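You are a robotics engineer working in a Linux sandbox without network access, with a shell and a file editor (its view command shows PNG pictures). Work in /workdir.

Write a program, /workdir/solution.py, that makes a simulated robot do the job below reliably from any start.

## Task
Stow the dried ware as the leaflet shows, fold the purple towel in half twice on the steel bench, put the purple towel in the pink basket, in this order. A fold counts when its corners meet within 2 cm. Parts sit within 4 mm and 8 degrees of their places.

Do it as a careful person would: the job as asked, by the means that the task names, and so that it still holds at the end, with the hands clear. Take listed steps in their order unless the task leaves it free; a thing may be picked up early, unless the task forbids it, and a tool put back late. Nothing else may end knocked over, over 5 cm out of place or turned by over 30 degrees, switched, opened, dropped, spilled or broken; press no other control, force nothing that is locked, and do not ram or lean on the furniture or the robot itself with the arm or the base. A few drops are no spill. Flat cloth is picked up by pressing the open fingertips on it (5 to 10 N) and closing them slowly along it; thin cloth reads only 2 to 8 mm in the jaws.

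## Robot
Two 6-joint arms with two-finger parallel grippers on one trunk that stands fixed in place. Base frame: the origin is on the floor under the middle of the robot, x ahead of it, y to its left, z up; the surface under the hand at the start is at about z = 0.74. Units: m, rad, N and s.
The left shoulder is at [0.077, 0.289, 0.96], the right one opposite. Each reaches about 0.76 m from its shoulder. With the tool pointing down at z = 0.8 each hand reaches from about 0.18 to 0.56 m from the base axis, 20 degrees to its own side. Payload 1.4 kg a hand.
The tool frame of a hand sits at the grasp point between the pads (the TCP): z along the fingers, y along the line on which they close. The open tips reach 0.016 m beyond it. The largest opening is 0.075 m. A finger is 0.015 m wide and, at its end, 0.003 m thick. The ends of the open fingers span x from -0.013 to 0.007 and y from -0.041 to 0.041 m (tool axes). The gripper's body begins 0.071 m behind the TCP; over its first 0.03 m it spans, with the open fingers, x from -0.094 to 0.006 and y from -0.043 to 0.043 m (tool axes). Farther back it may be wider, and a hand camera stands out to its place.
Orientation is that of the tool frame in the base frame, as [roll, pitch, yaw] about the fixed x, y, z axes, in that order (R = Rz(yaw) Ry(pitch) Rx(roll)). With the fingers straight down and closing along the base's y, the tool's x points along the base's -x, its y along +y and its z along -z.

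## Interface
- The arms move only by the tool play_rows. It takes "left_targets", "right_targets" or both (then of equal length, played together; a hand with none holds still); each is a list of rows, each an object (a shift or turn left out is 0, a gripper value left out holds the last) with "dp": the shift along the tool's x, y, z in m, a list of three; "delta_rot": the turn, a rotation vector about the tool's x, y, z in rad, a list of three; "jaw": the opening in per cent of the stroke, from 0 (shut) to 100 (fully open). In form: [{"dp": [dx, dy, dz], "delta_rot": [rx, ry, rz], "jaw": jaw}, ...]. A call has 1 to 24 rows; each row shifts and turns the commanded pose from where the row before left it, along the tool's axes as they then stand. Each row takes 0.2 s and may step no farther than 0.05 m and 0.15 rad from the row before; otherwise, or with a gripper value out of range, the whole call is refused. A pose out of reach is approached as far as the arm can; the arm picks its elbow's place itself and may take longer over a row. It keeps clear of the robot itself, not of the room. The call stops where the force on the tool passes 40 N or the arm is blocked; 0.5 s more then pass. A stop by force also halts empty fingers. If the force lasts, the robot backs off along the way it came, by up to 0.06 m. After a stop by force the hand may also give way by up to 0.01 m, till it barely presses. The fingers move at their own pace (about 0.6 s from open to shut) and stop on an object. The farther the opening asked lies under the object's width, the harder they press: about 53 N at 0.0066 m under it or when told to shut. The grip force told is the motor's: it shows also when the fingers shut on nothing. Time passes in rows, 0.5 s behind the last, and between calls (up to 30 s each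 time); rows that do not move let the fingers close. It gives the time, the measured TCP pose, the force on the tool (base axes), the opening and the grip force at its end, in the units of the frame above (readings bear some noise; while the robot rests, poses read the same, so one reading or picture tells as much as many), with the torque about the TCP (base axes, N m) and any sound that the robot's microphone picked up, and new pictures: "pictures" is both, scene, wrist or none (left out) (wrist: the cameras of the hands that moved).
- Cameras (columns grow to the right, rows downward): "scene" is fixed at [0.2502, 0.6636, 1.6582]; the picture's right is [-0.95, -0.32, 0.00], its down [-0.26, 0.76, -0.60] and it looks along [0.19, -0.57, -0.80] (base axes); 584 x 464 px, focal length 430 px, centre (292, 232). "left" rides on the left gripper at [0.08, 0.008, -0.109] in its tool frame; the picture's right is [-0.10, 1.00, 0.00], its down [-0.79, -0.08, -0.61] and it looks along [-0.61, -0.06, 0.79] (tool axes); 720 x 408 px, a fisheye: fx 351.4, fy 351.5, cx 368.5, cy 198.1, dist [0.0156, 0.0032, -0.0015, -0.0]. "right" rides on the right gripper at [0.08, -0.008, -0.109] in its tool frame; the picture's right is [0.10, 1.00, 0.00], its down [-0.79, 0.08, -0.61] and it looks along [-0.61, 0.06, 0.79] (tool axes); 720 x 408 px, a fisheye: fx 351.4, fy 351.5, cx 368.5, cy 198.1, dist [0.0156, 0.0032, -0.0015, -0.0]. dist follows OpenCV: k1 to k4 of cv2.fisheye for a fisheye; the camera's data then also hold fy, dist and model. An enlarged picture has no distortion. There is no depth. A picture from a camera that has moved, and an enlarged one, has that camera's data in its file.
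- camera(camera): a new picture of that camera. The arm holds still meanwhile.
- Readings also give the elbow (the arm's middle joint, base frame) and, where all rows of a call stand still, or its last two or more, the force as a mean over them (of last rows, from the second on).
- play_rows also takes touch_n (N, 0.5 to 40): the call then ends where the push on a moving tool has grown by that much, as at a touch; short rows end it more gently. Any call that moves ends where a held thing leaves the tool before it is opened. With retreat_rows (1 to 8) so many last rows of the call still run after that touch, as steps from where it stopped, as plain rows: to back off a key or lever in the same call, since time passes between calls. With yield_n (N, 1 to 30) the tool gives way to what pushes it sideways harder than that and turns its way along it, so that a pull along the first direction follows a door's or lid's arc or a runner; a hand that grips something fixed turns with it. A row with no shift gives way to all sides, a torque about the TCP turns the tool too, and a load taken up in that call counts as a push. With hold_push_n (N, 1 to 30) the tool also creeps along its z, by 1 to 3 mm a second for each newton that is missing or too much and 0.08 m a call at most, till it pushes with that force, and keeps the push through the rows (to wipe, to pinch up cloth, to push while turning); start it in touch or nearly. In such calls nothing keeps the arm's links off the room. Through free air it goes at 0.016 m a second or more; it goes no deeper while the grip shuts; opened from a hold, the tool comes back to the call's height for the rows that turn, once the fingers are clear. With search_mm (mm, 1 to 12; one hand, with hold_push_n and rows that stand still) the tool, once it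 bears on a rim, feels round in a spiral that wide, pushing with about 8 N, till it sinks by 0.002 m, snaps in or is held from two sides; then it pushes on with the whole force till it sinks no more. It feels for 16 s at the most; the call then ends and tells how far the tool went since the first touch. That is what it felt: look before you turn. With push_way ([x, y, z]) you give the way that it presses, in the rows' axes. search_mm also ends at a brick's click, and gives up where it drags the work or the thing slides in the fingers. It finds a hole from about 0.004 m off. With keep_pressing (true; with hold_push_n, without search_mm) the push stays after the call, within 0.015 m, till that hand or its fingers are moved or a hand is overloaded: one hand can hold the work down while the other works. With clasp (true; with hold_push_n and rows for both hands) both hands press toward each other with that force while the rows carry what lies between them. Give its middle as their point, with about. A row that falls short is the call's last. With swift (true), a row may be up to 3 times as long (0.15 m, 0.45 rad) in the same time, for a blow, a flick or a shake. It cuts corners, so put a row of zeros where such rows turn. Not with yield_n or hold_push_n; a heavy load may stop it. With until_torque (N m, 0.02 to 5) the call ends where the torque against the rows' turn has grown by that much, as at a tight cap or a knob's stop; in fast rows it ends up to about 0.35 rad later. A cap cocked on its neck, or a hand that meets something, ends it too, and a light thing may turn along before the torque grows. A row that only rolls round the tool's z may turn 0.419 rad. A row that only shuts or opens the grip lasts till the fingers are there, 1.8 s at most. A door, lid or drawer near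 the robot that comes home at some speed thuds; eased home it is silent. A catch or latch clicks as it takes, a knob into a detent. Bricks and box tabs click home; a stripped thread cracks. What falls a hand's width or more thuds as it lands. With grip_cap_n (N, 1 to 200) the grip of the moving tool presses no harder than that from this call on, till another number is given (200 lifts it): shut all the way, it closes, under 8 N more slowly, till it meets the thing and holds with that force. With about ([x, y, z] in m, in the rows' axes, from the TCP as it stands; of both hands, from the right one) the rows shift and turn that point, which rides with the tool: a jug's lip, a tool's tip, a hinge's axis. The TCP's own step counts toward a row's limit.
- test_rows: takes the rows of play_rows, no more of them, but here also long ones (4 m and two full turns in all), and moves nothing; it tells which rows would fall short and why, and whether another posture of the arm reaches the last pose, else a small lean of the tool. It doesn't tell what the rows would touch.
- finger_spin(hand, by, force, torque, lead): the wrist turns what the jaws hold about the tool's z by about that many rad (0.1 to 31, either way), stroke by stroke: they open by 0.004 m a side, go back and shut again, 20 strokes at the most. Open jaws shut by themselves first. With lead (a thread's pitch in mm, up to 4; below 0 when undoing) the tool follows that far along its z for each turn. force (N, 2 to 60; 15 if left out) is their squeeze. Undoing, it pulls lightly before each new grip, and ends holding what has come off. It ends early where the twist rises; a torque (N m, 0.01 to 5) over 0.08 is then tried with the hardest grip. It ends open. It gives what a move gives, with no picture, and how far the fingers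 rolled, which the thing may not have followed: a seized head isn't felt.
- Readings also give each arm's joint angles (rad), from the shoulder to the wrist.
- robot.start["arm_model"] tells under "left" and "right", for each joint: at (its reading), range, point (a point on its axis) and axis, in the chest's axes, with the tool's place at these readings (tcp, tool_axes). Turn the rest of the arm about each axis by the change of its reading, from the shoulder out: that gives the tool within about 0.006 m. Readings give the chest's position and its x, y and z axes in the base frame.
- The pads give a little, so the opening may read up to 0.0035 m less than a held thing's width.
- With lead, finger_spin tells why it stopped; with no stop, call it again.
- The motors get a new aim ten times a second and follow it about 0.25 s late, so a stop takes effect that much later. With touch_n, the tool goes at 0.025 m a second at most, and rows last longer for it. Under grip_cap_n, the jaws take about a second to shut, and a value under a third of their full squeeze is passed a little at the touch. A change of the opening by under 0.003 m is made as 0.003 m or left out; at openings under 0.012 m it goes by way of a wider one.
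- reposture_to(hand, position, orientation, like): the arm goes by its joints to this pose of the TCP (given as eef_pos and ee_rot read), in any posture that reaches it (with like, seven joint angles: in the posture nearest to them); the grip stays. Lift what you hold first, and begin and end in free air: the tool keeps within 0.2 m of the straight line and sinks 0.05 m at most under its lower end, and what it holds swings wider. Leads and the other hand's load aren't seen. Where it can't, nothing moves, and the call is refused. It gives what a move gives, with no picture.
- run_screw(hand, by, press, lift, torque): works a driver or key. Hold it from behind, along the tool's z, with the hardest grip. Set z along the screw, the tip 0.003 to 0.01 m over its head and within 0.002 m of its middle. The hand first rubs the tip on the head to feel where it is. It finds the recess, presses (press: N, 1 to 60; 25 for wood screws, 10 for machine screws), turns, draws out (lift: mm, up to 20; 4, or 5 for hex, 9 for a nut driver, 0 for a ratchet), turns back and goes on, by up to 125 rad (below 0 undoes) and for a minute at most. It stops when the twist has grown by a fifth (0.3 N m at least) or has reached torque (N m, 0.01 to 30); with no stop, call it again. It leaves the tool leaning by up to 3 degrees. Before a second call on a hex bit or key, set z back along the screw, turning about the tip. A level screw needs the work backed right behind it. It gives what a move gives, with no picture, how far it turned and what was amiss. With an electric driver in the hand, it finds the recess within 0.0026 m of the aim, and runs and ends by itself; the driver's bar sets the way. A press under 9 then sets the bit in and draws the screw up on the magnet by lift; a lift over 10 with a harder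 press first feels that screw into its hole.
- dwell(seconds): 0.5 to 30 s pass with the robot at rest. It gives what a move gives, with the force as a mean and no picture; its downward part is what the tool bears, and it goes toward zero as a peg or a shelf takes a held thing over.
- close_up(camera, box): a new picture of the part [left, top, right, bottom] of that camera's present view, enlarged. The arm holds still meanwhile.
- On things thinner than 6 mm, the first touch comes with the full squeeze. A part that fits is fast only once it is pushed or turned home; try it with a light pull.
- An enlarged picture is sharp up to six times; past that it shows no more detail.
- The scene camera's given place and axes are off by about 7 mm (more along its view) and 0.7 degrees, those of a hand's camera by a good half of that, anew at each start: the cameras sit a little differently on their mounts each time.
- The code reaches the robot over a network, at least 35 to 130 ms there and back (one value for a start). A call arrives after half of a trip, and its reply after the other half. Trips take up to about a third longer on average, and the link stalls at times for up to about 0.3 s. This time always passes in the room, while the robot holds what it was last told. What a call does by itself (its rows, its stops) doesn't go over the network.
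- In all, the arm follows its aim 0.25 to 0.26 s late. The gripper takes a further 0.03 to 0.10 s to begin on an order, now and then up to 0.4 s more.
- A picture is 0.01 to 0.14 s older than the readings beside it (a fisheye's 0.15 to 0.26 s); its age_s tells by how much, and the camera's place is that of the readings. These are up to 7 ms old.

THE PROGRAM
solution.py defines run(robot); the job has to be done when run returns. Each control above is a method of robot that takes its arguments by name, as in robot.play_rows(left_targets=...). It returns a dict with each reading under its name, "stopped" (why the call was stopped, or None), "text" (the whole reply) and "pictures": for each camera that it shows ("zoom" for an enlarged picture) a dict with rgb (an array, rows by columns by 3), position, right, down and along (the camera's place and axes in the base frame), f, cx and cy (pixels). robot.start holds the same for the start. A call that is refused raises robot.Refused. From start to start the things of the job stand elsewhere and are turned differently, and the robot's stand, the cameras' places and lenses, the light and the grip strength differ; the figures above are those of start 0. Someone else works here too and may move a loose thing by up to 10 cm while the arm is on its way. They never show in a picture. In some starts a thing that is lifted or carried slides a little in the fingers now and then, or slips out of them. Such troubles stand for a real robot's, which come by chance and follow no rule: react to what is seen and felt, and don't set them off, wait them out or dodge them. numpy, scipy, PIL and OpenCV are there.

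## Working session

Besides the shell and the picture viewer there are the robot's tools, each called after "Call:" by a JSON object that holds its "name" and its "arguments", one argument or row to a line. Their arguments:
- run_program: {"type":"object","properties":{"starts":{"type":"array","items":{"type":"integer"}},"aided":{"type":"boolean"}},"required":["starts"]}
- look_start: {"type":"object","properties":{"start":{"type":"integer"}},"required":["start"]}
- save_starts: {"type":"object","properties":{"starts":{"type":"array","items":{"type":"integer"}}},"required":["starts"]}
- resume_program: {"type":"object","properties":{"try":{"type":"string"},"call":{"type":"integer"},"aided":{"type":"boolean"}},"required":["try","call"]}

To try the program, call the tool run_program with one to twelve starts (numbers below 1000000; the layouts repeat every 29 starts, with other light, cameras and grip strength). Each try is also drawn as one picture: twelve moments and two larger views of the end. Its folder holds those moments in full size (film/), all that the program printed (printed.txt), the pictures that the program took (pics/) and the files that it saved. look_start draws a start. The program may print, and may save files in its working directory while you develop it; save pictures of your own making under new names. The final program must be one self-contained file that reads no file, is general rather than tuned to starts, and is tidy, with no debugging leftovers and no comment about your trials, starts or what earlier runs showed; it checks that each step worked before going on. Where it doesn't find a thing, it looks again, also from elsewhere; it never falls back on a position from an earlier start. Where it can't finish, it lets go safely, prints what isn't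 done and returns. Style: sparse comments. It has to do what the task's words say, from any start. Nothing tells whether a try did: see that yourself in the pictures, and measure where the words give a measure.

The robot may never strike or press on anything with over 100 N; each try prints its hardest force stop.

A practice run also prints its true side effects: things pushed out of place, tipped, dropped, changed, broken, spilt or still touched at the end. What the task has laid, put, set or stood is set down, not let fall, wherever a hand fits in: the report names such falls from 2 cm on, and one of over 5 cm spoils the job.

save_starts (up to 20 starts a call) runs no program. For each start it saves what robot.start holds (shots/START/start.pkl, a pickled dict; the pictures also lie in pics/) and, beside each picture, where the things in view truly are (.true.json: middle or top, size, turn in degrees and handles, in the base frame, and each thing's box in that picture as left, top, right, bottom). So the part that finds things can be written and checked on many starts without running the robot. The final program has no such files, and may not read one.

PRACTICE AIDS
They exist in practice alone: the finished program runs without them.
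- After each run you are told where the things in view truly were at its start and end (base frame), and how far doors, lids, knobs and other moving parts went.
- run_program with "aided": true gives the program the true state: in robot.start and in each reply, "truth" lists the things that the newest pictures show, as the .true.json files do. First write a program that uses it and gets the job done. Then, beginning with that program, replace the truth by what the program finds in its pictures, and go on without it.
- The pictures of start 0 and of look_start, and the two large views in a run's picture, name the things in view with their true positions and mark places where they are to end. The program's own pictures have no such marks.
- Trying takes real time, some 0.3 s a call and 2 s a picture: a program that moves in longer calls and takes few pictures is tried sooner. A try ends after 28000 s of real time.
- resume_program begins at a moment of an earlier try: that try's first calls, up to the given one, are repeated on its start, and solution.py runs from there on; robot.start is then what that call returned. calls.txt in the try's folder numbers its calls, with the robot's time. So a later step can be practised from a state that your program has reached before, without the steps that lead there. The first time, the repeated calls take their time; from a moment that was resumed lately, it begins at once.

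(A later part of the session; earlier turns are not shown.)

```bash
cd /workdir && cat src/a_core.py src/b_arm.py
```

```text
"""Stows the ware on its stand, folds the towel twice and puts it in the basket."""
from contextlib import suppress
from itertools import product

import cv2
import numpy as np
from scipy import ndimage
from scipy.optimize import least_squares
from scipy.spatial.transform import Rotation

BENCH = 0.74
TIP = 0.016
OPEN = 0.075
BOWLS, LADLES = 6, 3
UP = np.array([0.0, 0.0, 1.0])


class GiveUp(Exception):
    """A step cannot be finished."""


    """An attempt went wrong; it may work after a new look."""


def vec(*a):
    return np.array(a, float)


def at(p, z):
    return vec(p[0], p[1], z)


def unit(v):
    v = np.asarray(v, float)
    return v / (np.linalg.norm(v, axis=-1, keepdims=True) + 1e-12)


def dist(a, b):
    return float(np.hypot(a[0] - b[0], a[1] - b[1]))


def heading(deg):
    return vec(np.cos(np.radians(deg)), np.sin(np.radians(deg)), 0)


def bearing(v):
    return float(np.degrees(np.arctan2(v[1], v[0])))


def wrap(deg):
    return (deg + 180) % 360 - 180


def turn(v):
    return cv2.Rodrigues(np.asarray(v, float).reshape(3, 1))[0]


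def turn_of(R):
    return Rotation.from_matrix(R).as_rotvec()


def about(axis, deg):
    return turn(unit(axis) * np.radians(deg))


def tool(az=0.0, tilt=0.0, roll=0.0):
    """Tool axes: fingers leaning by tilt from straight down toward az, then rolled."""
    return about(UP, az) @ about((0, 1, 0), -tilt) @ about(UP, roll) @ np.diag([-1.0, 1.0, -1.0])


class Chain:
    """An arm's geometry; angles are the six real joints."""

    AXIS_AT = np.array([[0.06, 0, 0], [0.08, 0, 0], [0.08, 0, 0.264],
                        [0.325, 0, 0.324], [0.399, 0, 0.324], [0.434, 0, 0.324]])
    TCP_AT = vec(0.5653, 0, 0.28)
    TCP_AXES = np.array([[0, 0, 1.0], [0, 1, 0], [-1, 0, 0]])
    ZERO = vec(0, 0, np.pi / 2, 0, np.pi / 2, 0)
    MASSES = ((1.3, vec(0.08, 0, 0.13)), (0.9, vec(0.2, 0, 0.315)), (0.45, vec(0.38, 0, 0.35)),
              (0.4, vec(0.42, 0, 0.325)), (0.7, vec(0.49, 0, 0.31)))

    def __init__(self, side, start):
        self.sign = s = 1 if side == "left" else -1
        self.origin = np.round(start["chest position"], 3) + vec(0, 0.3 * s, 0)
        self.axes = np.array([[0, 0, -s], [0, 1, 0], [0, 1, 0], [0, 1, 0], [0, 0, s], [-s, 0, 0]], float)
        self.range = np.delete(np.array(start["arm_model"][side]["range"]), 2, axis=0)

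    def frames(self, q):
        R, t, out = np.eye(3), self.origin, []
        for point, axis, angle in zip(self.AXIS_AT, self.axes, q - self.ZERO):
            r = turn(axis * angle)
            t, R = t + R @ (point - r @ point), R @ r
            out.append((t, R))
        return out

    def pose(self, q):
        t, R = self.frames(q)[-1]
        return t + R @ self.TCP_AT, R @ self.TCP_AXES

    def load(self, q, burden=0.0):
        """Torque of the arm's weight and a mass in its hand at each joint."""
        frames, torque = self.frames(q), np.zeros(6)
        mass, moment = burden, burden * (frames[5][0] + frames[5][1] @ self.TCP_AT)
        for i in range(5, 0, -1):
            (t, R), (m, centre) = frames[i], self.MASSES[i - 1]
            mass, moment = mass + m, moment + m * (t + R @ centre)
            lever, axis = moment - mass * (t + R @ self.AXIS_AT[i]), R @ self.axes[i]
            torque[i] = 9.81 * (axis[1] * lever[0] - axis[0] * lever[1])
        return torque

    def solve(self, p, R):
        """Joint angles for a pose, and how far (rad) the elbow is from straight; below 0: out of reach."""
        w = p - 0.1663 * R[:, 2] - 0.044 * R[:, 0] - self.origin - self.AXIS_AT[0]
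        az = np.arctan2(w[1], w[0])
        out, side = vec(np.cos(az), np.sin(az), 0), vec(-np.sin(az), np.cos(az), 0)
        z = R[:, 2]
        yaw, pitch = np.arcsin(np.clip(z @ side, -1, 1)), np.arctan2(-z[2], z @ out)
        r, h = w @ out - 0.074 * np.cos(pitch) - 0.02, w[2] + 0.074 * np.sin(pitch)
        a, b, d = 0.264, 0.2522, np.hypot(r, h)
        shoulder = np.pi / 2 - np.arctan2(h, r) - np.arccos(np.clip((a * a + d * d - b * b) / (2 * a * d), -1, 1))
        elbow = np.pi + 0.2402 - np.arccos(np.clip((a * a + b * b - d * d) / (2 * a * b), -1, 1))
        x0 = -(out * np.sin(pitch) + UP * np.cos(pitch))
        roll = np.arctan2(R[:, 0] @ np.cross(z, x0), R[:, 0] @ x0)
        q = vec(-self.sign * az, shoulder, elbow, pitch - shoulder - elbow + np.pi / 2,
                np.pi / 2 + self.sign * yaw, -self.sign * roll)
        return q, 12 * (a + b - d)


class Camera:
    """A picture with the place and axes (right, down, along) it was taken from."""

    def __init__(self, data, p=None, R=None):
        self.data, self.rgb = data, data["rgb"]
        self.p = np.array(data["position"], float) if p is None else p
        if R is None:
            u, _, v = np.linalg.svd(np.c_[data["right"], data["down"], data["along"]])
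            R = u @ v
        self.R = R
        self.f = vec(data["f"], data.get("fy", data["f"]))
        self.centre = vec(data["cx"], data["cy"])
        self.dist = data.get("dist")
        self.size = vec(*self.rgb.shape[1::-1])

    def _bend(self, t):
        k, t2 = self.dist, t * t
        return t * (1 + t2 * (k[0] + t2 * (k[1] + t2 * (k[2] + t2 * k[3]))))

    def project(self, points):
        d = (np.asarray(points, float) - self.p) @ self.R
        if self.dist is None:
            return self.centre + self.f * d[..., :2] / np.maximum(d[..., 2:], 1e-4)
        r = np.hypot(d[..., :1], d[..., 1:2]) + 1e-12
        return self.centre + self.f * d[..., :2] / r * self._bend(np.arctan2(r, d[..., 2:]))

    def rays(self, pixels):
        m = (np.asarray(pixels, float) - self.centre) / self.f
        if self.dist is None:
            return unit(np.concatenate([m, np.ones_like(m[..., :1])], -1)) @ self.R.T
        t = r = np.hypot(m[..., :1], m[..., 1:]) + 1e-12
        for _ in range(6):
            t = t + r - self._bend(t)
        return np.concatenate([m / r * np.sin(t), np.cos(t)], -1) @ self.R.T

    def on_level(self, pixels, z):
        d = self.rays(pixels)
        return self.p + d * ((z - self.p[2]) / np.minimum(d[..., 2:], -1e-3))

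    def sees(self, pixels, margin=3):
        return np.all((pixels > margin) & (pixels < self.size - margin), axis=-1)


def sample(image, pixels):
    flat = np.asarray(pixels, np.float32).reshape(-1, 2)
    grid = np.r_[flat, np.zeros((-len(flat) % 512 or 512, 2), np.float32)].reshape(-1, 512, 2) - 0.5
    out = cv2.remap(image, grid[..., 0], grid[..., 1], cv2.INTER_LINEAR, borderMode=cv2.BORDER_REPLICATE)
    return out.reshape((-1,) + image.shape[2:])[:len(flat)].reshape(np.shape(pixels)[:-1] + image.shape[2:])


class Arm:
    """One arm. All poses given to it and read from it are true ones, by its calibration."""

    # Joint offsets, shift and lean of the foot, shift and turn of the camera on its mount, sag per N m.
    MEAN = np.radians(np.r_[0, -0.4, np.zeros(8), -0.7, np.zeros(6), 0.075, 0.14, 0.45])
    SPREAD = np.r_[[0.01, 0.017, 0.017, 0.05, 0.04, 0.06], [0.015] * 3, [0.005] * 2, [0.004] * 3, [0.005] * 3,
                   np.radians([0.03, 0.06, 0.2])]

    def __init__(self, robot, side):
        self.robot, self.side = robot, side
        self.chain = Chain(side, robot.start)
        self.sign = self.chain.sign
        self.foot = self.chain.origin + Chain.AXIS_AT[0]
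        self.x, self.mean, self.spread = self.MEAN.copy(), self.MEAN, self.SPREAD
        self.slack = np.zeros(6)
        self.burden = 0.0
        self.reply = robot.start
        self.aim = self.read_pose()
        cam = Camera(robot.start["pictures"][side])
        self.mount = self.aim[1].T @ (cam.p - self.aim[0]), self.aim[1].T @ cam.R

    def read_pose(self):
        return (np.array(self.reply[self.side + "_eef_pos"], float),
                Rotation.from_euler("xyz", self.reply[self.side + "_ee_rot"]).as_matrix())

    @property
    def q(self):
        return np.delete(np.array(self.reply[self.side + "_joint angles"], float), 2)

    @property
    def gap(self):
        return self.reply[self.side + "_finger_gap"]

    @property
    def force(self):
        return np.array(self.reply[self.side + "_force"], float)

    @property
    def pose(self):
        return self.true_pose(self.q)

    @property
    def p(self):
        return self.pose[0]

    @property
    def R(self):
        return self.pose[1]

    def bent(self, load, slack):
        return self.x[:6] + np.r_[0, self.x[17:20], 0, 0] * load + slack

    def lean(self):
        return turn(np.r_[self.x[9:11], 0])

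    def placed(self, p, R):
        """From the chain's frame to the room."""
        lean = self.lean()
        return self.foot + self.x[6:9] + (p - self.foot) @ lean.T, lean @ R

    def true_pose(self, q):
        return self.placed(*self.chain.pose(q + self.bent(self.chain.load(q, self.burden), self.slack)))

    def camera_in_hand(self):
        return self.mount[0] + self.x[11:14], turn(self.x[14:17]) @ self.mount[1]

    def solve(self, p, R):
        """Motor angles for a true pose, and the room (rad) left to the limits."""
        lean = self.lean()
        q, stretch = self.chain.solve(self.foot + (p - self.foot - self.x[6:9]) @ lean, lean.T @ R)
        q = q - self.bent(self.chain.load(q, self.burden), self.slack)
        return q, min((q - self.chain.range[:, 0]).min(), (self.chain.range[:, 1] - q).min(), stretch)

    def spare(self, p, R):
        return self.solve(p, R)[1]

    def goal(self):
        """The true pose that the present command stands for."""
        return self.true_pose(self.chain.solve(*self.aim)[0])

    def azimuth(self, p):
        return bearing(np.asarray(p, float)[:2] - self.foot[:2])

    def leaned(self, p, R, spare=0.03):
        """The pose, leaned outward no more than its reach needs."""
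        axis = np.cross(heading(self.azimuth(p)), UP)
        for lean in range(0, 50, 2):
            if self.spare(p, about(axis, lean) @ R) > spare:
                return p, about(axis, lean) @ R
        raise Again(f"the {self.side} hand cannot reach {np.round(p, 3)}")

    def midway(self, a, b):
        """The pose halfway between two, turned the way round that the wrist can go."""
        return (a[0] + b[0]) / 2, self.true_pose((self.solve(*a)[0] + self.solve(*b)[0]) / 2)[1]

    def row_to(self, aim, jaw=None):
        (p0, R0), (p1, R1) = self.aim, aim
        self.aim = aim
        row = {"dp": (R0.T @ (p1 - p0)).tolist(), "delta_rot": turn_of(R0.T @ R1).tolist()}
        if jaw is not None:
            row["jaw"] = float(np.clip(jaw / OPEN * 100, 0, 100))
        return row


def steps_between(a, b, step, angle):
    return max(1, int(np.ceil(max(np.linalg.norm(b[0] - a[0]) / step,
                                  np.linalg.norm(turn_of(a[1].T @ b[1])) / angle) - 1e-6)))


def blend(a, b, t):
    return a[0] + (b[0] - a[0]) * t, a[1] @ turn(turn_of(a[1].T @ b[1]) * t)


class Robot:
    """Both arms; plays paths of true poses."""

    def __init__(self, robot):
        self.robot = robot
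        self.left, self.right = self.arms = Arm(robot, "left"), Arm(robot, "right")
        self.reply = robot.start

    def take(self, reply):
        self.reply = self.left.reply = self.right.reply = reply
        return reply

    def play(self, rows, **options):
        """rows: {arm: list}. Tells whether it ended at a touch that was asked for; other stops raise Again."""
        count = len(next(iter(rows.values())))
        size = int(np.ceil(count / np.ceil(count / 24)))
        for i in range(0, count, size):
            try:
                reply = self.take(self.robot.play_rows(
                    **{arm.side + "_targets": r[i:i + size] for arm, r in rows.items()}, **options))
                stopped = reply["stopped"] or ("out of reach" if "hand out of reach" in reply["text"] else None)
            except self.robot.Refused as why:
                stopped = f"refused: {why}"
            if stopped:
                for arm in rows:
                    arm.aim = arm.read_pose()
                if "as much as was asked" in stopped:
                    return True
                raise Again(stopped)
        for arm in rows:
            if "hold_push_n" in options or np.linalg.norm(arm.read_pose()[0] - arm.aim[0]) > 0.02:
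                arm.aim = arm.read_pose()
        return False

    def aims(self, paths, step, angle):
        """Commands along paths {arm: [(p, R), ...]} of equal length; R None keeps the axes."""
        now, aims = {arm: arm.goal() for arm in paths}, []
        for legs in zip(*paths.values()):
            to = {arm: (np.asarray(p, float), now[arm][1] if R is None else R) for arm, (p, R) in zip(paths, legs)}
            stages = [to]
            if any(np.linalg.norm(turn_of(now[arm][1].T @ to[arm][1])) > 1.6 for arm in paths):
                stages = [{arm: arm.midway(now[arm], to[arm]) for arm in paths}, to]
            for to in stages:
                n = max(steps_between(now[arm], to[arm], step, angle) for arm in paths)
                aims += [{arm: arm.chain.pose(arm.solve(*arm.leaned(*blend(now[arm], to[arm], (i + 1) / n)))[0])
                          for arm in paths} for i in range(n)]
                now = to
        return aims

    def can(self, paths):
        """Whether the arms can follow these paths without meeting the trunk or each other."""
        kept = {arm: arm.aim for arm in paths}
        try:
            aims = self.aims(paths, 0.035, 0.12)
            aims = aims[::-1][::int(np.ceil(len(aims) / 24))][::-1]
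            rows = {arm.side + "_targets": [arm.row_to(aim[arm]) for aim in aims] for arm in paths}
            return "fall short" not in self.robot.test_rows(**rows)["text"]
        except (Again, self.robot.Refused):
            return False
        finally:
            for arm in paths:
                arm.aim = kept[arm]

    def move(self, paths, step=0.035, angle=0.12, jaw=None, rest=0, **options):
        rows = {arm: [] for arm in paths}
        for aims in self.aims(paths, step, angle):
            n = max(steps_between(arm.aim, aim, 0.049, 0.147) for arm, aim in aims.items())
            for arm, aim in aims.items():
                rows[arm] += [arm.row_to(blend(arm.aim, aim, 1 / (n - i)), jaw) for i in range(n)]
        for arm in paths:
            rows[arm] += [{}] * rest
        return self.play(rows, **options)

    def go(self, arm, p, R=None, **options):
        return self.move({arm: [(p, R)]}, **options)

    def shift(self, arm, by, **options):
        return self.go(arm, arm.goal()[0] + by, **options)

    def trim(self, arm, p, R, within=0.001, tries=3):
        """Corrects the command till the soft joints have brought the hand to a pose."""
        for _ in range(tries):
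            (at_p, at_R), (aim_p, aim_R) = arm.pose, arm.goal()
            if np.linalg.norm(p - at_p) < within and np.linalg.norm(turn_of(R @ at_R.T)) < 0.02:
                break
            self.go(arm, aim_p + p - at_p, R @ at_R.T @ aim_R, step=0.01, rest=1)

    def grip(self, arms, gap, rows=1, by=0 * UP, **options):
        """Brings the jaws to a gap, in so many even rows, while the hands shift by a little."""
        return self.play({arm: [arm.row_to((arm.aim[0] + arm.aim[1] @ arm.R.T @ by / rows, arm.aim[1]), g)
                                for g in np.linspace(arm.gap, gap, rows + 1)[1:]] for arm in arms}, **options)

    def dwell(self, seconds=0.5):
        return self.take(self.robot.dwell(seconds=seconds))
```

```bash
cd /workdir && cat src/g_shape.py src/h_main.py src/dev.py; sed -n 1,110p src/e_ware.py
```

```text
SIDE = 0.275
AHEAD, ASIDE = vec(1, 0, 0), vec(0, 1, 0)


def pink(rgb):
    r, g, b = np.moveaxis(cv2.GaussianBlur(rgb, (0, 0), 1).astype(np.float32) + 4, -1, 0)
    return cv2.morphologyEx(((r > 1.35 * g) & (r > 1.1 * b) & (b > 0.95 * g) & (r > 45)).astype(np.uint8), cv2.MORPH_OPEN, np.ones((3, 3))) > 0


def straight(points):
    """The middle of some points, the direction from the first to the last, and how far they stray from that line."""
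    middle = points.mean(0)
    way = np.linalg.svd(points - middle, full_matrices=False)[2][0]
    return middle, way * np.sign(way @ (points[-1] - points[0])), np.abs(np.cross(points - middle, way)[:, 2]).max()


def crossing(a, way_a, b, way_b):
    return a + way_a * np.cross(b - a, way_b)[2] / (np.cross(way_a, way_b)[2] + 1e-12)


class Corner:
    """A corner of an outline, with the edges that leave it clockwise and anticlockwise."""

    def __init__(self, shape, index):
        (a, self.back, stray_a), (b, self.forth, stray_b) = (
            straight(shape.outline.take(index + s * np.arange(5, 29), 0, mode="wrap")) for s in (-1, 1))
        self.index, self.p = index, crossing(a, self.back, b, self.forth)
        self.angle = np.degrees(np.arccos(np.clip(self.back @ self.forth, -1, 1)))
        self.blunt = np.linalg.norm(shape.outline - self.p, axis=1).min()
        self.stray = max(stray_a, stray_b)
        self.raised = (np.linalg.norm(shape.disputed - self.p, axis=1) < 0.025).sum() * Shape.CELL ** 2 / 0.05
        self.doubt = abs(self.angle - 90) / 40 + (self.blunt + self.stray + self.raised) / 0.012


class Shape:
    """The patch of a colour on a level: what some pictures show in that colour, and none in another."""

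    CELL, HALF = 0.001, 300

    def __init__(self, views, around, colour=purple, z=BENCH + 0.003):
        self.origin = at(around, z) - self.HALF * self.CELL * vec(1, 1, 0)
        cells = self.places(np.dstack(np.indices((2 * self.HALF,) * 2)))
        yes, no = np.zeros((2, *cells.shape[:2]), bool)
        for view in views:
            u = view.project(cells)
            seen = view.sees(u) & (sample(view.room, u) > 0)
            coloured = sample(colour(view.rgb).astype(np.float32), u) > 0.5
            yes, no = yes | (seen & coloured), no | (seen & ~coloured)
        patch = cv2.morphologyEx((yes & ~no).astype(np.uint8), cv2.MORPH_CLOSE, np.ones((3, 3)))
        outline = max(cv2.findContours(patch, cv2.RETR_EXTERNAL, cv2.CHAIN_APPROX_NONE)[0], key=cv2.contourArea, default=None)
        self.area = 0.0 if outline is None else cv2.contourArea(outline) * self.CELL ** 2
        if self.area < 0.001:
            raise Again("it is not in view")
        filled = cv2.drawContours(np.zeros_like(patch), [outline], 0, 1, -1)
        self.middle = self.places(np.argwhere(filled).mean(0))
        self.disputed = self.places(np.argwhere(yes & no & (filled == 0)))
        outline = ndimage.gaussian_filter1d(outline[:, 0, ::-1].astype(float), 1.5, axis=0, mode="wrap")
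        length = np.r_[0, np.linalg.norm(np.diff(outline, axis=0), axis=1).cumsum()]
        outline = np.c_[[np.interp(np.arange(0, length[-1]), length, v) for v in outline.T]].T
        self.sure = ndimage.maximum_filter(no, 5)[tuple(outline.round().astype(int).T)]
        self.outline = self.places(outline)

    def places(self, cells):
        return self.origin + self.CELL * cells @ np.eye(3)[:2]

    def corners(self):
        """The outline's outward corners, anticlockwise."""
        before, after = (unit(np.roll(self.outline, 22 * s, 0) - np.roll(self.outline, 3 * s, 0)) for s in (1, -1))
        bend = np.arctan2(np.cross(after, before)[:, 2], -(before * after).sum(1))
        peaks = (bend > 0.8) & (bend == ndimage.maximum_filter1d(bend, 31, mode="wrap"))
        peaks &= ndimage.minimum_filter1d(self.sure, 45, mode="wrap")
        return [Corner(self, i) for i in np.flatnonzero(peaks)]

    def box(self):
        """The middle, axes and sides (the longer first) of the least rectangle around it."""
        middle, sides, angle = cv2.minAreaRect(self.outline[:, :2].astype(np.float32))
        return at(middle, BENCH), about(UP, angle + 90 * (sides[0] < sides[1])), np.sort(sides)[::-1]


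STEPS = (("stacking the basins and bowls", Stacking), ("hanging the ladles", Hanging),
         ("folding the towel and putting it in the basket", Folding))


def surveyed(body):
    for swing in (0, 12, -12):
        with suppress(Again):
            room = Room(body)
            room.survey(swing)
            return room
    raise GiveUp("the stand and the ware were not found")


def clear_hands(room):
    job = Job(room)
    for arm in sorted(room.body.arms, key=lambda arm: arm.p[2]):
        if arm.p[2] < 0.86:
            job.withdraw(arm)
        with suppress(Again):
            job.park(arm, jaw=OPEN)


def run(robot):
    body, room, steps = Robot(robot), None, list(STEPS)
    try:
        room = surveyed(body)
        while steps:
            steps[0][1](room).run()
            steps.pop(0)
        print("Done: the ware is stowed, and the towel lies folded in the basket.")
    except (GiveUp, Again) as why:
        print(f"Stopped, because {why}. Not done: {'; '.join(name for name, _ in steps)}.")
    if room:
        clear_hands(room)

import pickle, os, time
np.set_printoptions(precision=4,suppress=True,linewidth=200)
LOGF=open('log.txt','w')
def log(*a):
    print(*a,file=LOGF,flush=True)
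def state(b,tag='',arms=None):
    for a in arms or b.arms:
        p,R=a.pose; g=a.goal()
        log('%6.1f'%b.reply['time_s'],tag,a.side[0],p,'err',np.round((p-g[0])*1000,1),np.round(np.degrees(turn_of(R@g[1].T)),1),'F',a.force,'gap',a.gap,b.reply[a.side+'_grip_force'],b.reply['stopped'] or '')
def things(rep,name): return [t for t in rep.get('truth',[]) if name in t['name']]
class Tape:
    "records every call, so that a run can be replayed offline"
    def __init__(s,robot): s.r=robot; s.start=robot.start; s.calls=[]; s.Refused=robot.Refused; s.truth={}
    def __getattr__(s,name):
        def f(**k):
            r=getattr(s.r,name)(**k); s.calls.append((name,k,dict(r,pictures={c:dict(p,rgb=None) for c,p in r.get('pictures',{}).items()}))); s.last=r
            if r.get('stopped'): log('   STOP',name,r['stopped'])
            return r
        return f
    def save(s): pickle.dump((s.start,s.calls),open('tape.pkl','wb'))
def szoom(robot,P,w):
    c=Camera(robot.start['pictures']['scene'])
    u,v=c.project(P); w=w*c.f[0]/np.linalg.norm(P-c.p); h=w*464/584
    u=np.clip(u,w/2,584-w/2); v=np.clip(v,h/2,464-h/2)
    return robot.close_up(camera='scene',box=[int(u-w/2),int(v-h/2),int(u+w/2),int(v+h/2)])
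def wzoom(room,view,P,w):
    u,v=view.project(P); h=min(w,400); u=np.clip(u,w/2,720-w/2); v=np.clip(v,h/2,408-h/2)
    return View(room.robot.close_up(camera=view.arm.side,box=[int(u-w/2),int(v-h/2),int(u+w/2),int(v+h/2)])['pictures']['zoom'],view.arm)
def report(room):
    for a in room.body.arms:
        log(a.side,'off',np.degrees(a.x[:6]).round(2),'foot',(a.x[6:9]*1e3).round(1),np.degrees(a.x[9:11]).round(2),'mount',(a.x[11:14]*1e3).round(1),np.degrees(a.x[14:17]).round(2),'sag',np.degrees(a.x[17:]).round(2))
    log(' '.join(v.arm.side[0]+':'+''.join(t.kind.name[0] for t in v.marks) for v in room.views))
    log([(t.kind.name,*np.round(t.p[:2]*1e3).astype(int).tolist()) for t in room.things])
STANDXY=[]
def tr(rep,kind,near):
    for t in things(rep,'stand'): STANDXY[:]=[vec(*t['centre'][:2],.74)+(0,.1247,0)]
    T=things(rep,{'bowl':'bowl','small basin':'small nest','large basin':'large nest'}[kind.name])
    if T and STANDXY:
        T=sorted(T,key=lambda t:np.linalg.norm(vec(*t['centre'])-near-(0,0,.2)) if dist(t['centre'],near)<.12 else 9)[:1]
        log('   TRUE',[(np.round((vec(*t['centre'])-STANDXY[0])*1e3,1).tolist(),t['tilt']) for t in T])

def tru(rep,last=2):
    for t in things(rep,'stand'): STANDXY[:]=[vec(*t['centre'][:2],.74)+(0,.1247,0)]
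    T=[t for t in rep.get('truth',[]) if ('bowl' in t['name'] or 'basin' in t['name']) and STANDXY and dist(t['centre'],STANDXY[0])<.03]
    T.sort(key=lambda t:t['centre'][2]+(-.02 if 'large' in t['name'] else -.01 if 'small' in t['name'] else 0))
    return ' '.join('%s(%.0f %.0f %.0f|%d,%.0f)'%(t['name'][0].upper(),*((vec(*t['centre'])-STANDXY[0])*1e3-(0,0,t['size'][2]*500)),t['tilt'],(t['yaw']+11.25)%22.5-11.25) for t in T[-last:])
def checkpoint(name,robot,obj):
    room=obj if isinstance(obj,Room) else obj.room; r=room.robot
    room.robot=room.body.robot=room.body.left.robot=room.body.right.robot=None
    for v in room.views: v.shed()
    import types,sys
    class P(pickle.Pickler):
        def persistent_id(s,o):
            if isinstance(o,(type,Kind)):
                for k,v in G.items():
                    if v is o: return k
    P(open(name+'.ck','wb')).dump(obj); log('checkpoint',name,len(robot.calls))
    room.robot=room.body.robot=room.body.left.robot=room.body.right.robot=r
def restore(path,robot):
    class U(pickle.Unpickler):
        def persistent_load(s,k): return G[k]
    obj=U(open(path,'rb')).load(); room=obj if isinstance(obj,Room) else obj.room
    room.robot=room.body.robot=room.body.left.robot=room.body.right.robot=robot
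    return obj
G=globals()
def lnear(rep,p):
    T=things(rep,'ladle'); return min(T,key=lambda t:np.linalg.norm(vec(*t['centre'])-p)) if T else None
def ltru(rep,p):
    t=lnear(rep,p); return t and '(%.0f %.0f %.0f) yaw %d tilt %d'%(*(vec(*t['centre'])*1e3),t['yaw'],t['tilt'])
LCENTRE=vec(.09,0,.009)
def lerr(rep,l):
    t=lnear(rep,l.point(*LCENTRE))
    return t and 'err%s yaw %d/%d tilt %d/%.0f'%(((l.point(*LCENTRE)-t['centre'])*1e3).round(0),t['yaw'],bearing(l.R[:,0]),t['tilt'],np.degrees(np.arccos((l.R@CUP_AXES)[2,2])))
def htru(rep):
    for t in things(rep,'stand'): STANDXY[:]=[vec(*t['centre'][:2],.74)+(0,.1247,0)]
    return ' '.join('(%.0f %.0f %.0f|%d,%d)'%(*((vec(*t['centre'])-STANDXY[0])*1e3),t['yaw'],t['tilt']) for t in things(rep,'ladle') if t['centre'][2]>.82)
def variant(tag):
    i=0
    while True:
        try: os.mkdir('/workdir/var/%s_%d'%(tag,i)); return i
        except FileExistsError: i+=1
def towel(rep,room):
    for t in things(rep,'stand'): STANDXY[:]=[vec(*t['centre'][:2],.74)+(0,.1242,0)]
    T=things(rep,'towel')
    if T: return np.array(T[0]['own_corners'])+at(room.stand.p-STANDXY[0],0),T[0]
    return None,None
def tlog(tag,rep,room):
    c,t=towel(rep,room)
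    log('%6.1f'%room.body.reply['time_s'],tag,t and ' | '.join('%.0f %.0f %.0f'%tuple((p-(0,0,.74))*1e3) for p in c)+' open %.2f top %.0f'%(t['lies_open'],(t['top_z']-.74)*1e3),'gap',*['%.1f'%(a.gap*1e3) for a in room.body.arms]); return c
def resumed(robot,path):
    room=restore(path,robot); b=room.body; b.take(robot.start)
    for a in b.arms: a.aim=a.read_pose()
    STANDXY[:]=[room.sxy]; return room
def tipzoom(room,arm,w=260,name=None):
    cam=Camera(dict(rgb=np.zeros((408,720,3)),f=351.4,cx=360,cy=204,dist=[.0156,.0032,-.0015,0]),*arm.camera_in_hand()); u,v=cam.project(vec(0,0,.012))
    return room.robot.close_up(camera=arm.side,box=[int(u-w/2),int(max(0,v-w/2)),int(u+w/2),int(max(0,v-w/2)+w)])
TUNE={}; SHOTS=[]
def keep(tag,job,views,shape):
    c=tlog(tag,job.room.robot.last,job.room) if tag=='see' else towel(job.room.robot.last,job.room)[0]
    if tag=='see' and c is not None: log('   GAPS',gaps(c))
    SHOTS.append([dict(tag=tag,data=dict(v.data,rgb=cv2.imencode('.png',v.rgb)[1]),p=v.p,R=v.R,hand=v.hand,gap=v.gap,truth=c,around=shape.middle) for v in views])
def gaps(c):
    d=np.linalg.norm((c[:,None]-c)[...,:2],axis=2)
    return ' '.join('%s%s(%.0f %.0f %.0f)'%('ABCD'[i],'ABCD'[j],*((c[j]-c[i])*1e3)) for i in range(4) for j in range(i+1,4) if d[i,j]<.07)
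def rel(tag,p,job,way,across,which):
    c=towel(job.room.robot.last,job.room)[0]
    if c is not None: log('   REL',tag,' '.join('%s(%.0f %.0f %.0f)'%(k,(c['ABCD'.index(k)]-p)@way*1e3,(c['ABCD'.index(k)]-p)@across*1e3,(c['ABCD'.index(k)][2]-.74)*1e3) for k in which))
def own(job,facing):
    c,t=towel(job.room.robot.last,job.room); R=about(UP,-facing-90)
    return t and ' '.join('%s(%.0f %.0f %.0f)'%('ABCD'[j],*(R@(c[j]-c[0])*1e3)) for j in (1,2,3))+' top %.0f MAX %.0f'%((t['top_z']-.74)*1e3,np.linalg.norm(c[:,None]-c,axis=2).max()*1e3)
def peek(job,arm,P,az,tilt,distance=.16,w=150):
    "a close side view of a place"
    p,R=job.room.vantage(arm,P,tool(az,tilt),distance,28)
    job.travel(arm,p,R,.86,jaw=OPEN,rest=3); v=job.room.snap(arm); u=v.project(P); h=w
    x,y=np.clip(u[0],w/2,720-w/2),np.clip(u[1],h/2,408-h/2)
    return job.room.robot.close_up(camera=arm.side,box=[int(x-w/2),int(y-h/2),int(x+w/2),int(y+h/2)])
def ytru(rep,thing):
    T=[t for t in rep.get('truth',[]) if ('bowl' in t['name'] or 'basin' in t['name'])]
    if not T or thing.kind is LADLE: return ''
    t=min(T,key=lambda t:np.linalg.norm(vec(*t['centre'])-thing.point(0,0,.027)))
    return 'yawerr %.1f'%((t['yaw']-bearing(thing.R[:,0])+11.25)%22.5-11.25)
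def quick(room):
    "clears the left tray without looking"
    st=Stacking(room); b=room.body; arm=b.left; st.park(b.right); st.look_at_ring(arm,24,-90)
    for i,t in enumerate(sorted([t for t in room.all_of(BOWL) if t.p[1]>room.stand.p[1]],key=lambda t:dist(t.p,room.stand.p))):
        seat=at(room.stand.p,BENCH+.012+.012*i); high=BENCH+.08+.012*i
        p,R=pinch_pose(t,*st.plan(arm,t,seat))
        st.travel(arm,p-.03*R[:,2]+.02*UP,R,.88,jaw=AJAR+.008,rest=2); t=st.relocate(room.look(arm),t); p,R=pinch_pose(t,*st.plan(arm,t,seat))
        b.move({arm:[(p-.02*R[:,2],R),(p,R)]},step=.015,rest=1); b.grip([arm],0,3)
        held=(BOWL,R.T@(t.p-p),R.T@t.R); room.forget(t); arm.burden=.2
        first=st.holding(arm,held,at(t.p,high)); spin=st.best_spin(arm,held,seat,high); last=st.holding(arm,held,at(seat,high),spin)
        b.move({arm:[first,last,st.holding(arm,held,seat+.006*UP,spin)]},step=.03,rest=1)
        b.grip([arm],.016,1); arm.burden=0; b.move({arm:[(arm.goal()[0]-.025*arm.R[:,2],None),(arm.goal()[0]-.03*arm.R[:,2]+.04*UP,None)]},step=.02)
    st.park(arm)


# For a pinch on the rim: its radius and height, the slope of the wall, how deep the tips go, and the mass.
PINCH = {BOWL: (0.0595, 0.053, 22, 0.009, 0.2),
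         SMALL_BASIN: (0.0745, 0.05, 42, 0.02, 0.1),
         LARGE_BASIN: (0.0885, 0.056, 42, 0.024, 0.15)}
ORDER = [LARGE_BASIN, SMALL_BASIN] + [BOWL] * BOWLS
SEATS = 0.008, 0.012, 0.016
# The ware nests as deep as the leaflet shows only if it is turned by whole facets.
BOWL_STEP, FACET = 0.01, 22.5
# Radius and height of the rim's inner edge, and of its outer one.
RIMS = {BOWL: ((0.0575, 0.052), (0.061, 0.052)),
        SMALL_BASIN: ((0.0675, 0.0475), (0.079, 0.049)),
        LARGE_BASIN: ((0.0815, 0.053), (0.093, 0.0546))}
# How far a vessel, and a ladle, may have moved in the fingers: from the usual to a bad slide.
SLIPS = (((0.0015, 0.0012, 0.0015, 0.04, 0.04, 0.02), (0.003, 0.0015, 0.004, 0.12, 0.15, 0.03), (0.005, 0.002, 0.006, 0.12, 0.4, 0.05)),
         ((0.002, 0.0006, 0.0007, 0.03, 0.04, 0.01), (0.006, 0.001, 0.002, 0.08, 0.15, 0.03), (0.012, 0.001, 0.003, 0.15, 0.4, 0.05)))
AJAR, FORK = 0.032, 0.056
TRIES = 5


def upright(axis):
    """The least turn that makes an axis vertical."""
    return turn(unit(np.cross(axis, UP)) * np.arccos(np.clip(axis[2], -1, 1)))


def limited(v, most):
    return v * min(1, most / (np.linalg.norm(v) + 1e-12))


def pinch_pose(thing, azimuth, side, lean):
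    """The hand's pose for a pinch on the rim of a vessel."""
    radius, height, slope, depth, _ = PINCH[thing.kind]
    square = tool(azimuth + 180, slope, 90 * side)
    R = square @ about((0, 1, 0), lean)
    p = radius * heading(azimuth) + height * UP + depth * square[:, 2] - TIP * R[:, 2] + 0.003 * R[:, 0]
    tipped = upright(thing.R[:, 2]).T if thing.tilt > 2 else np.eye(3)
    return thing.p + tipped @ p, tipped @ R


class Job:
    """What the steps share: the robot, the room and ways through it."""

    def __init__(self, room):
        self.room, self.body = room, room.body

    def other(self, arm):
        return self.body.left if arm is self.body.right else self.body.right

    def nearest_arm(self, p):
        return min(self.body.arms, key=lambda arm: dist(arm.foot, p))

    def travel(self, arm, p, R, over=0.9, **options):
        """Goes up, across and down to a pose."""
        start, R0 = arm.goal()
        path = [(at(start, over), R0)] if start[2] < over - 0.01 and dist(start, p) > 0.03 else []
        if p[2] < over - 0.01 and dist(start, p) > 0.03:
            path.append((at(p, over), R))
        self.body.move({arm: [*path, (p, R)]}, **options)

    def park(self, arm, **options):
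        if dist(arm.p, (0.26, 0.33 * arm.sign)) > 0.02:
            self.travel(arm, vec(0.26, 0.33 * arm.sign, 0.97), tool(), 0.95, **options)

    def withdraw(self, arm):
        """Lets go where the hand is, and backs out along the fingers."""
        arm.burden, arm.aim = 0, arm.read_pose()
        with suppress(Again):
            self.body.grip([arm], min(arm.gap + 0.012, OPEN))
        for way in (-0.04 * arm.R[:, 2], 0.04 * UP):
            with suppress(Again):
                self.body.shift(arm, way, step=0.012)

    def in_hand(self, arm, view, held):
        """The held thing (kind, place and axes in the hand), measured anew."""
        (p, R), (kind, offset, axes) = view.hand, held
        fits = []
        for spread, first in zip(SLIPS[kind is LADLE], (2500, 12000, 30000)):
            thing = Thing(kind, p + R @ offset, R @ axes, vec(*spread), (p + 0.01 * R[:, 2], R))
            fits.append((view.polish(thing, first=first) - 0.01 * len(fits), thing))
            if fits[-1][0] > CLEAR[kind] + 0.1 * (kind is LADLE):
                break
        clear, thing = max(fits, key=lambda f: f[0])
        log('   in hand', ytru(self.room.robot.last, thing), np.round([f[0] for f in fits], 2), (thing.x[:3] * 1e3).round(1), np.degrees(thing.x[3:]).round(1), 'tilt %.1f' % thing.tilt, arm.gap)
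        if arm.gap < 0.0012 or clear < 0.6 * CLEAR[kind]:
            raise Again("it is not in the hand")
        return kind, R.T @ (thing.p - p), R.T @ thing.R

    def carried(self, arm, held):
        p, R = arm.pose
        return Thing(held[0], p + R @ held[1], R @ held[2])

    def view_of(self, arm, target, aside=0, distance=0.27):
        """Takes the hand's camera to a place from which it sees a target."""
        self.park(self.other(arm))
        for tilt in range(10, 71, 10):
            p, R = self.room.vantage(arm, target, tool(arm.azimuth(target) + aside, tilt), distance)
            if self.ease(arm, p, R, OPEN) < 1:
                self.travel(arm, p, R, 0.93, jaw=OPEN, rest=3)
                return self.room.look(arm)
        return None

    def ease(self, arm, p, R, gap, skip=(), back=0.0, spare=0.06):
        """How well a pose suits: 0 is best, above 1 it cannot be taken."""
        reach = min(arm.spare(p, R), arm.spare(p + back * UP, R))
        if reach < spare:
            return 9.0
        fingers, body = hand_points(p, R, gap)
        room = min(self.room.clearance(fingers, skip), self.room.clearance(body) - 0.004)
        inner = dist(p - 0.2 * R[:, 2], arm.foot)
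```

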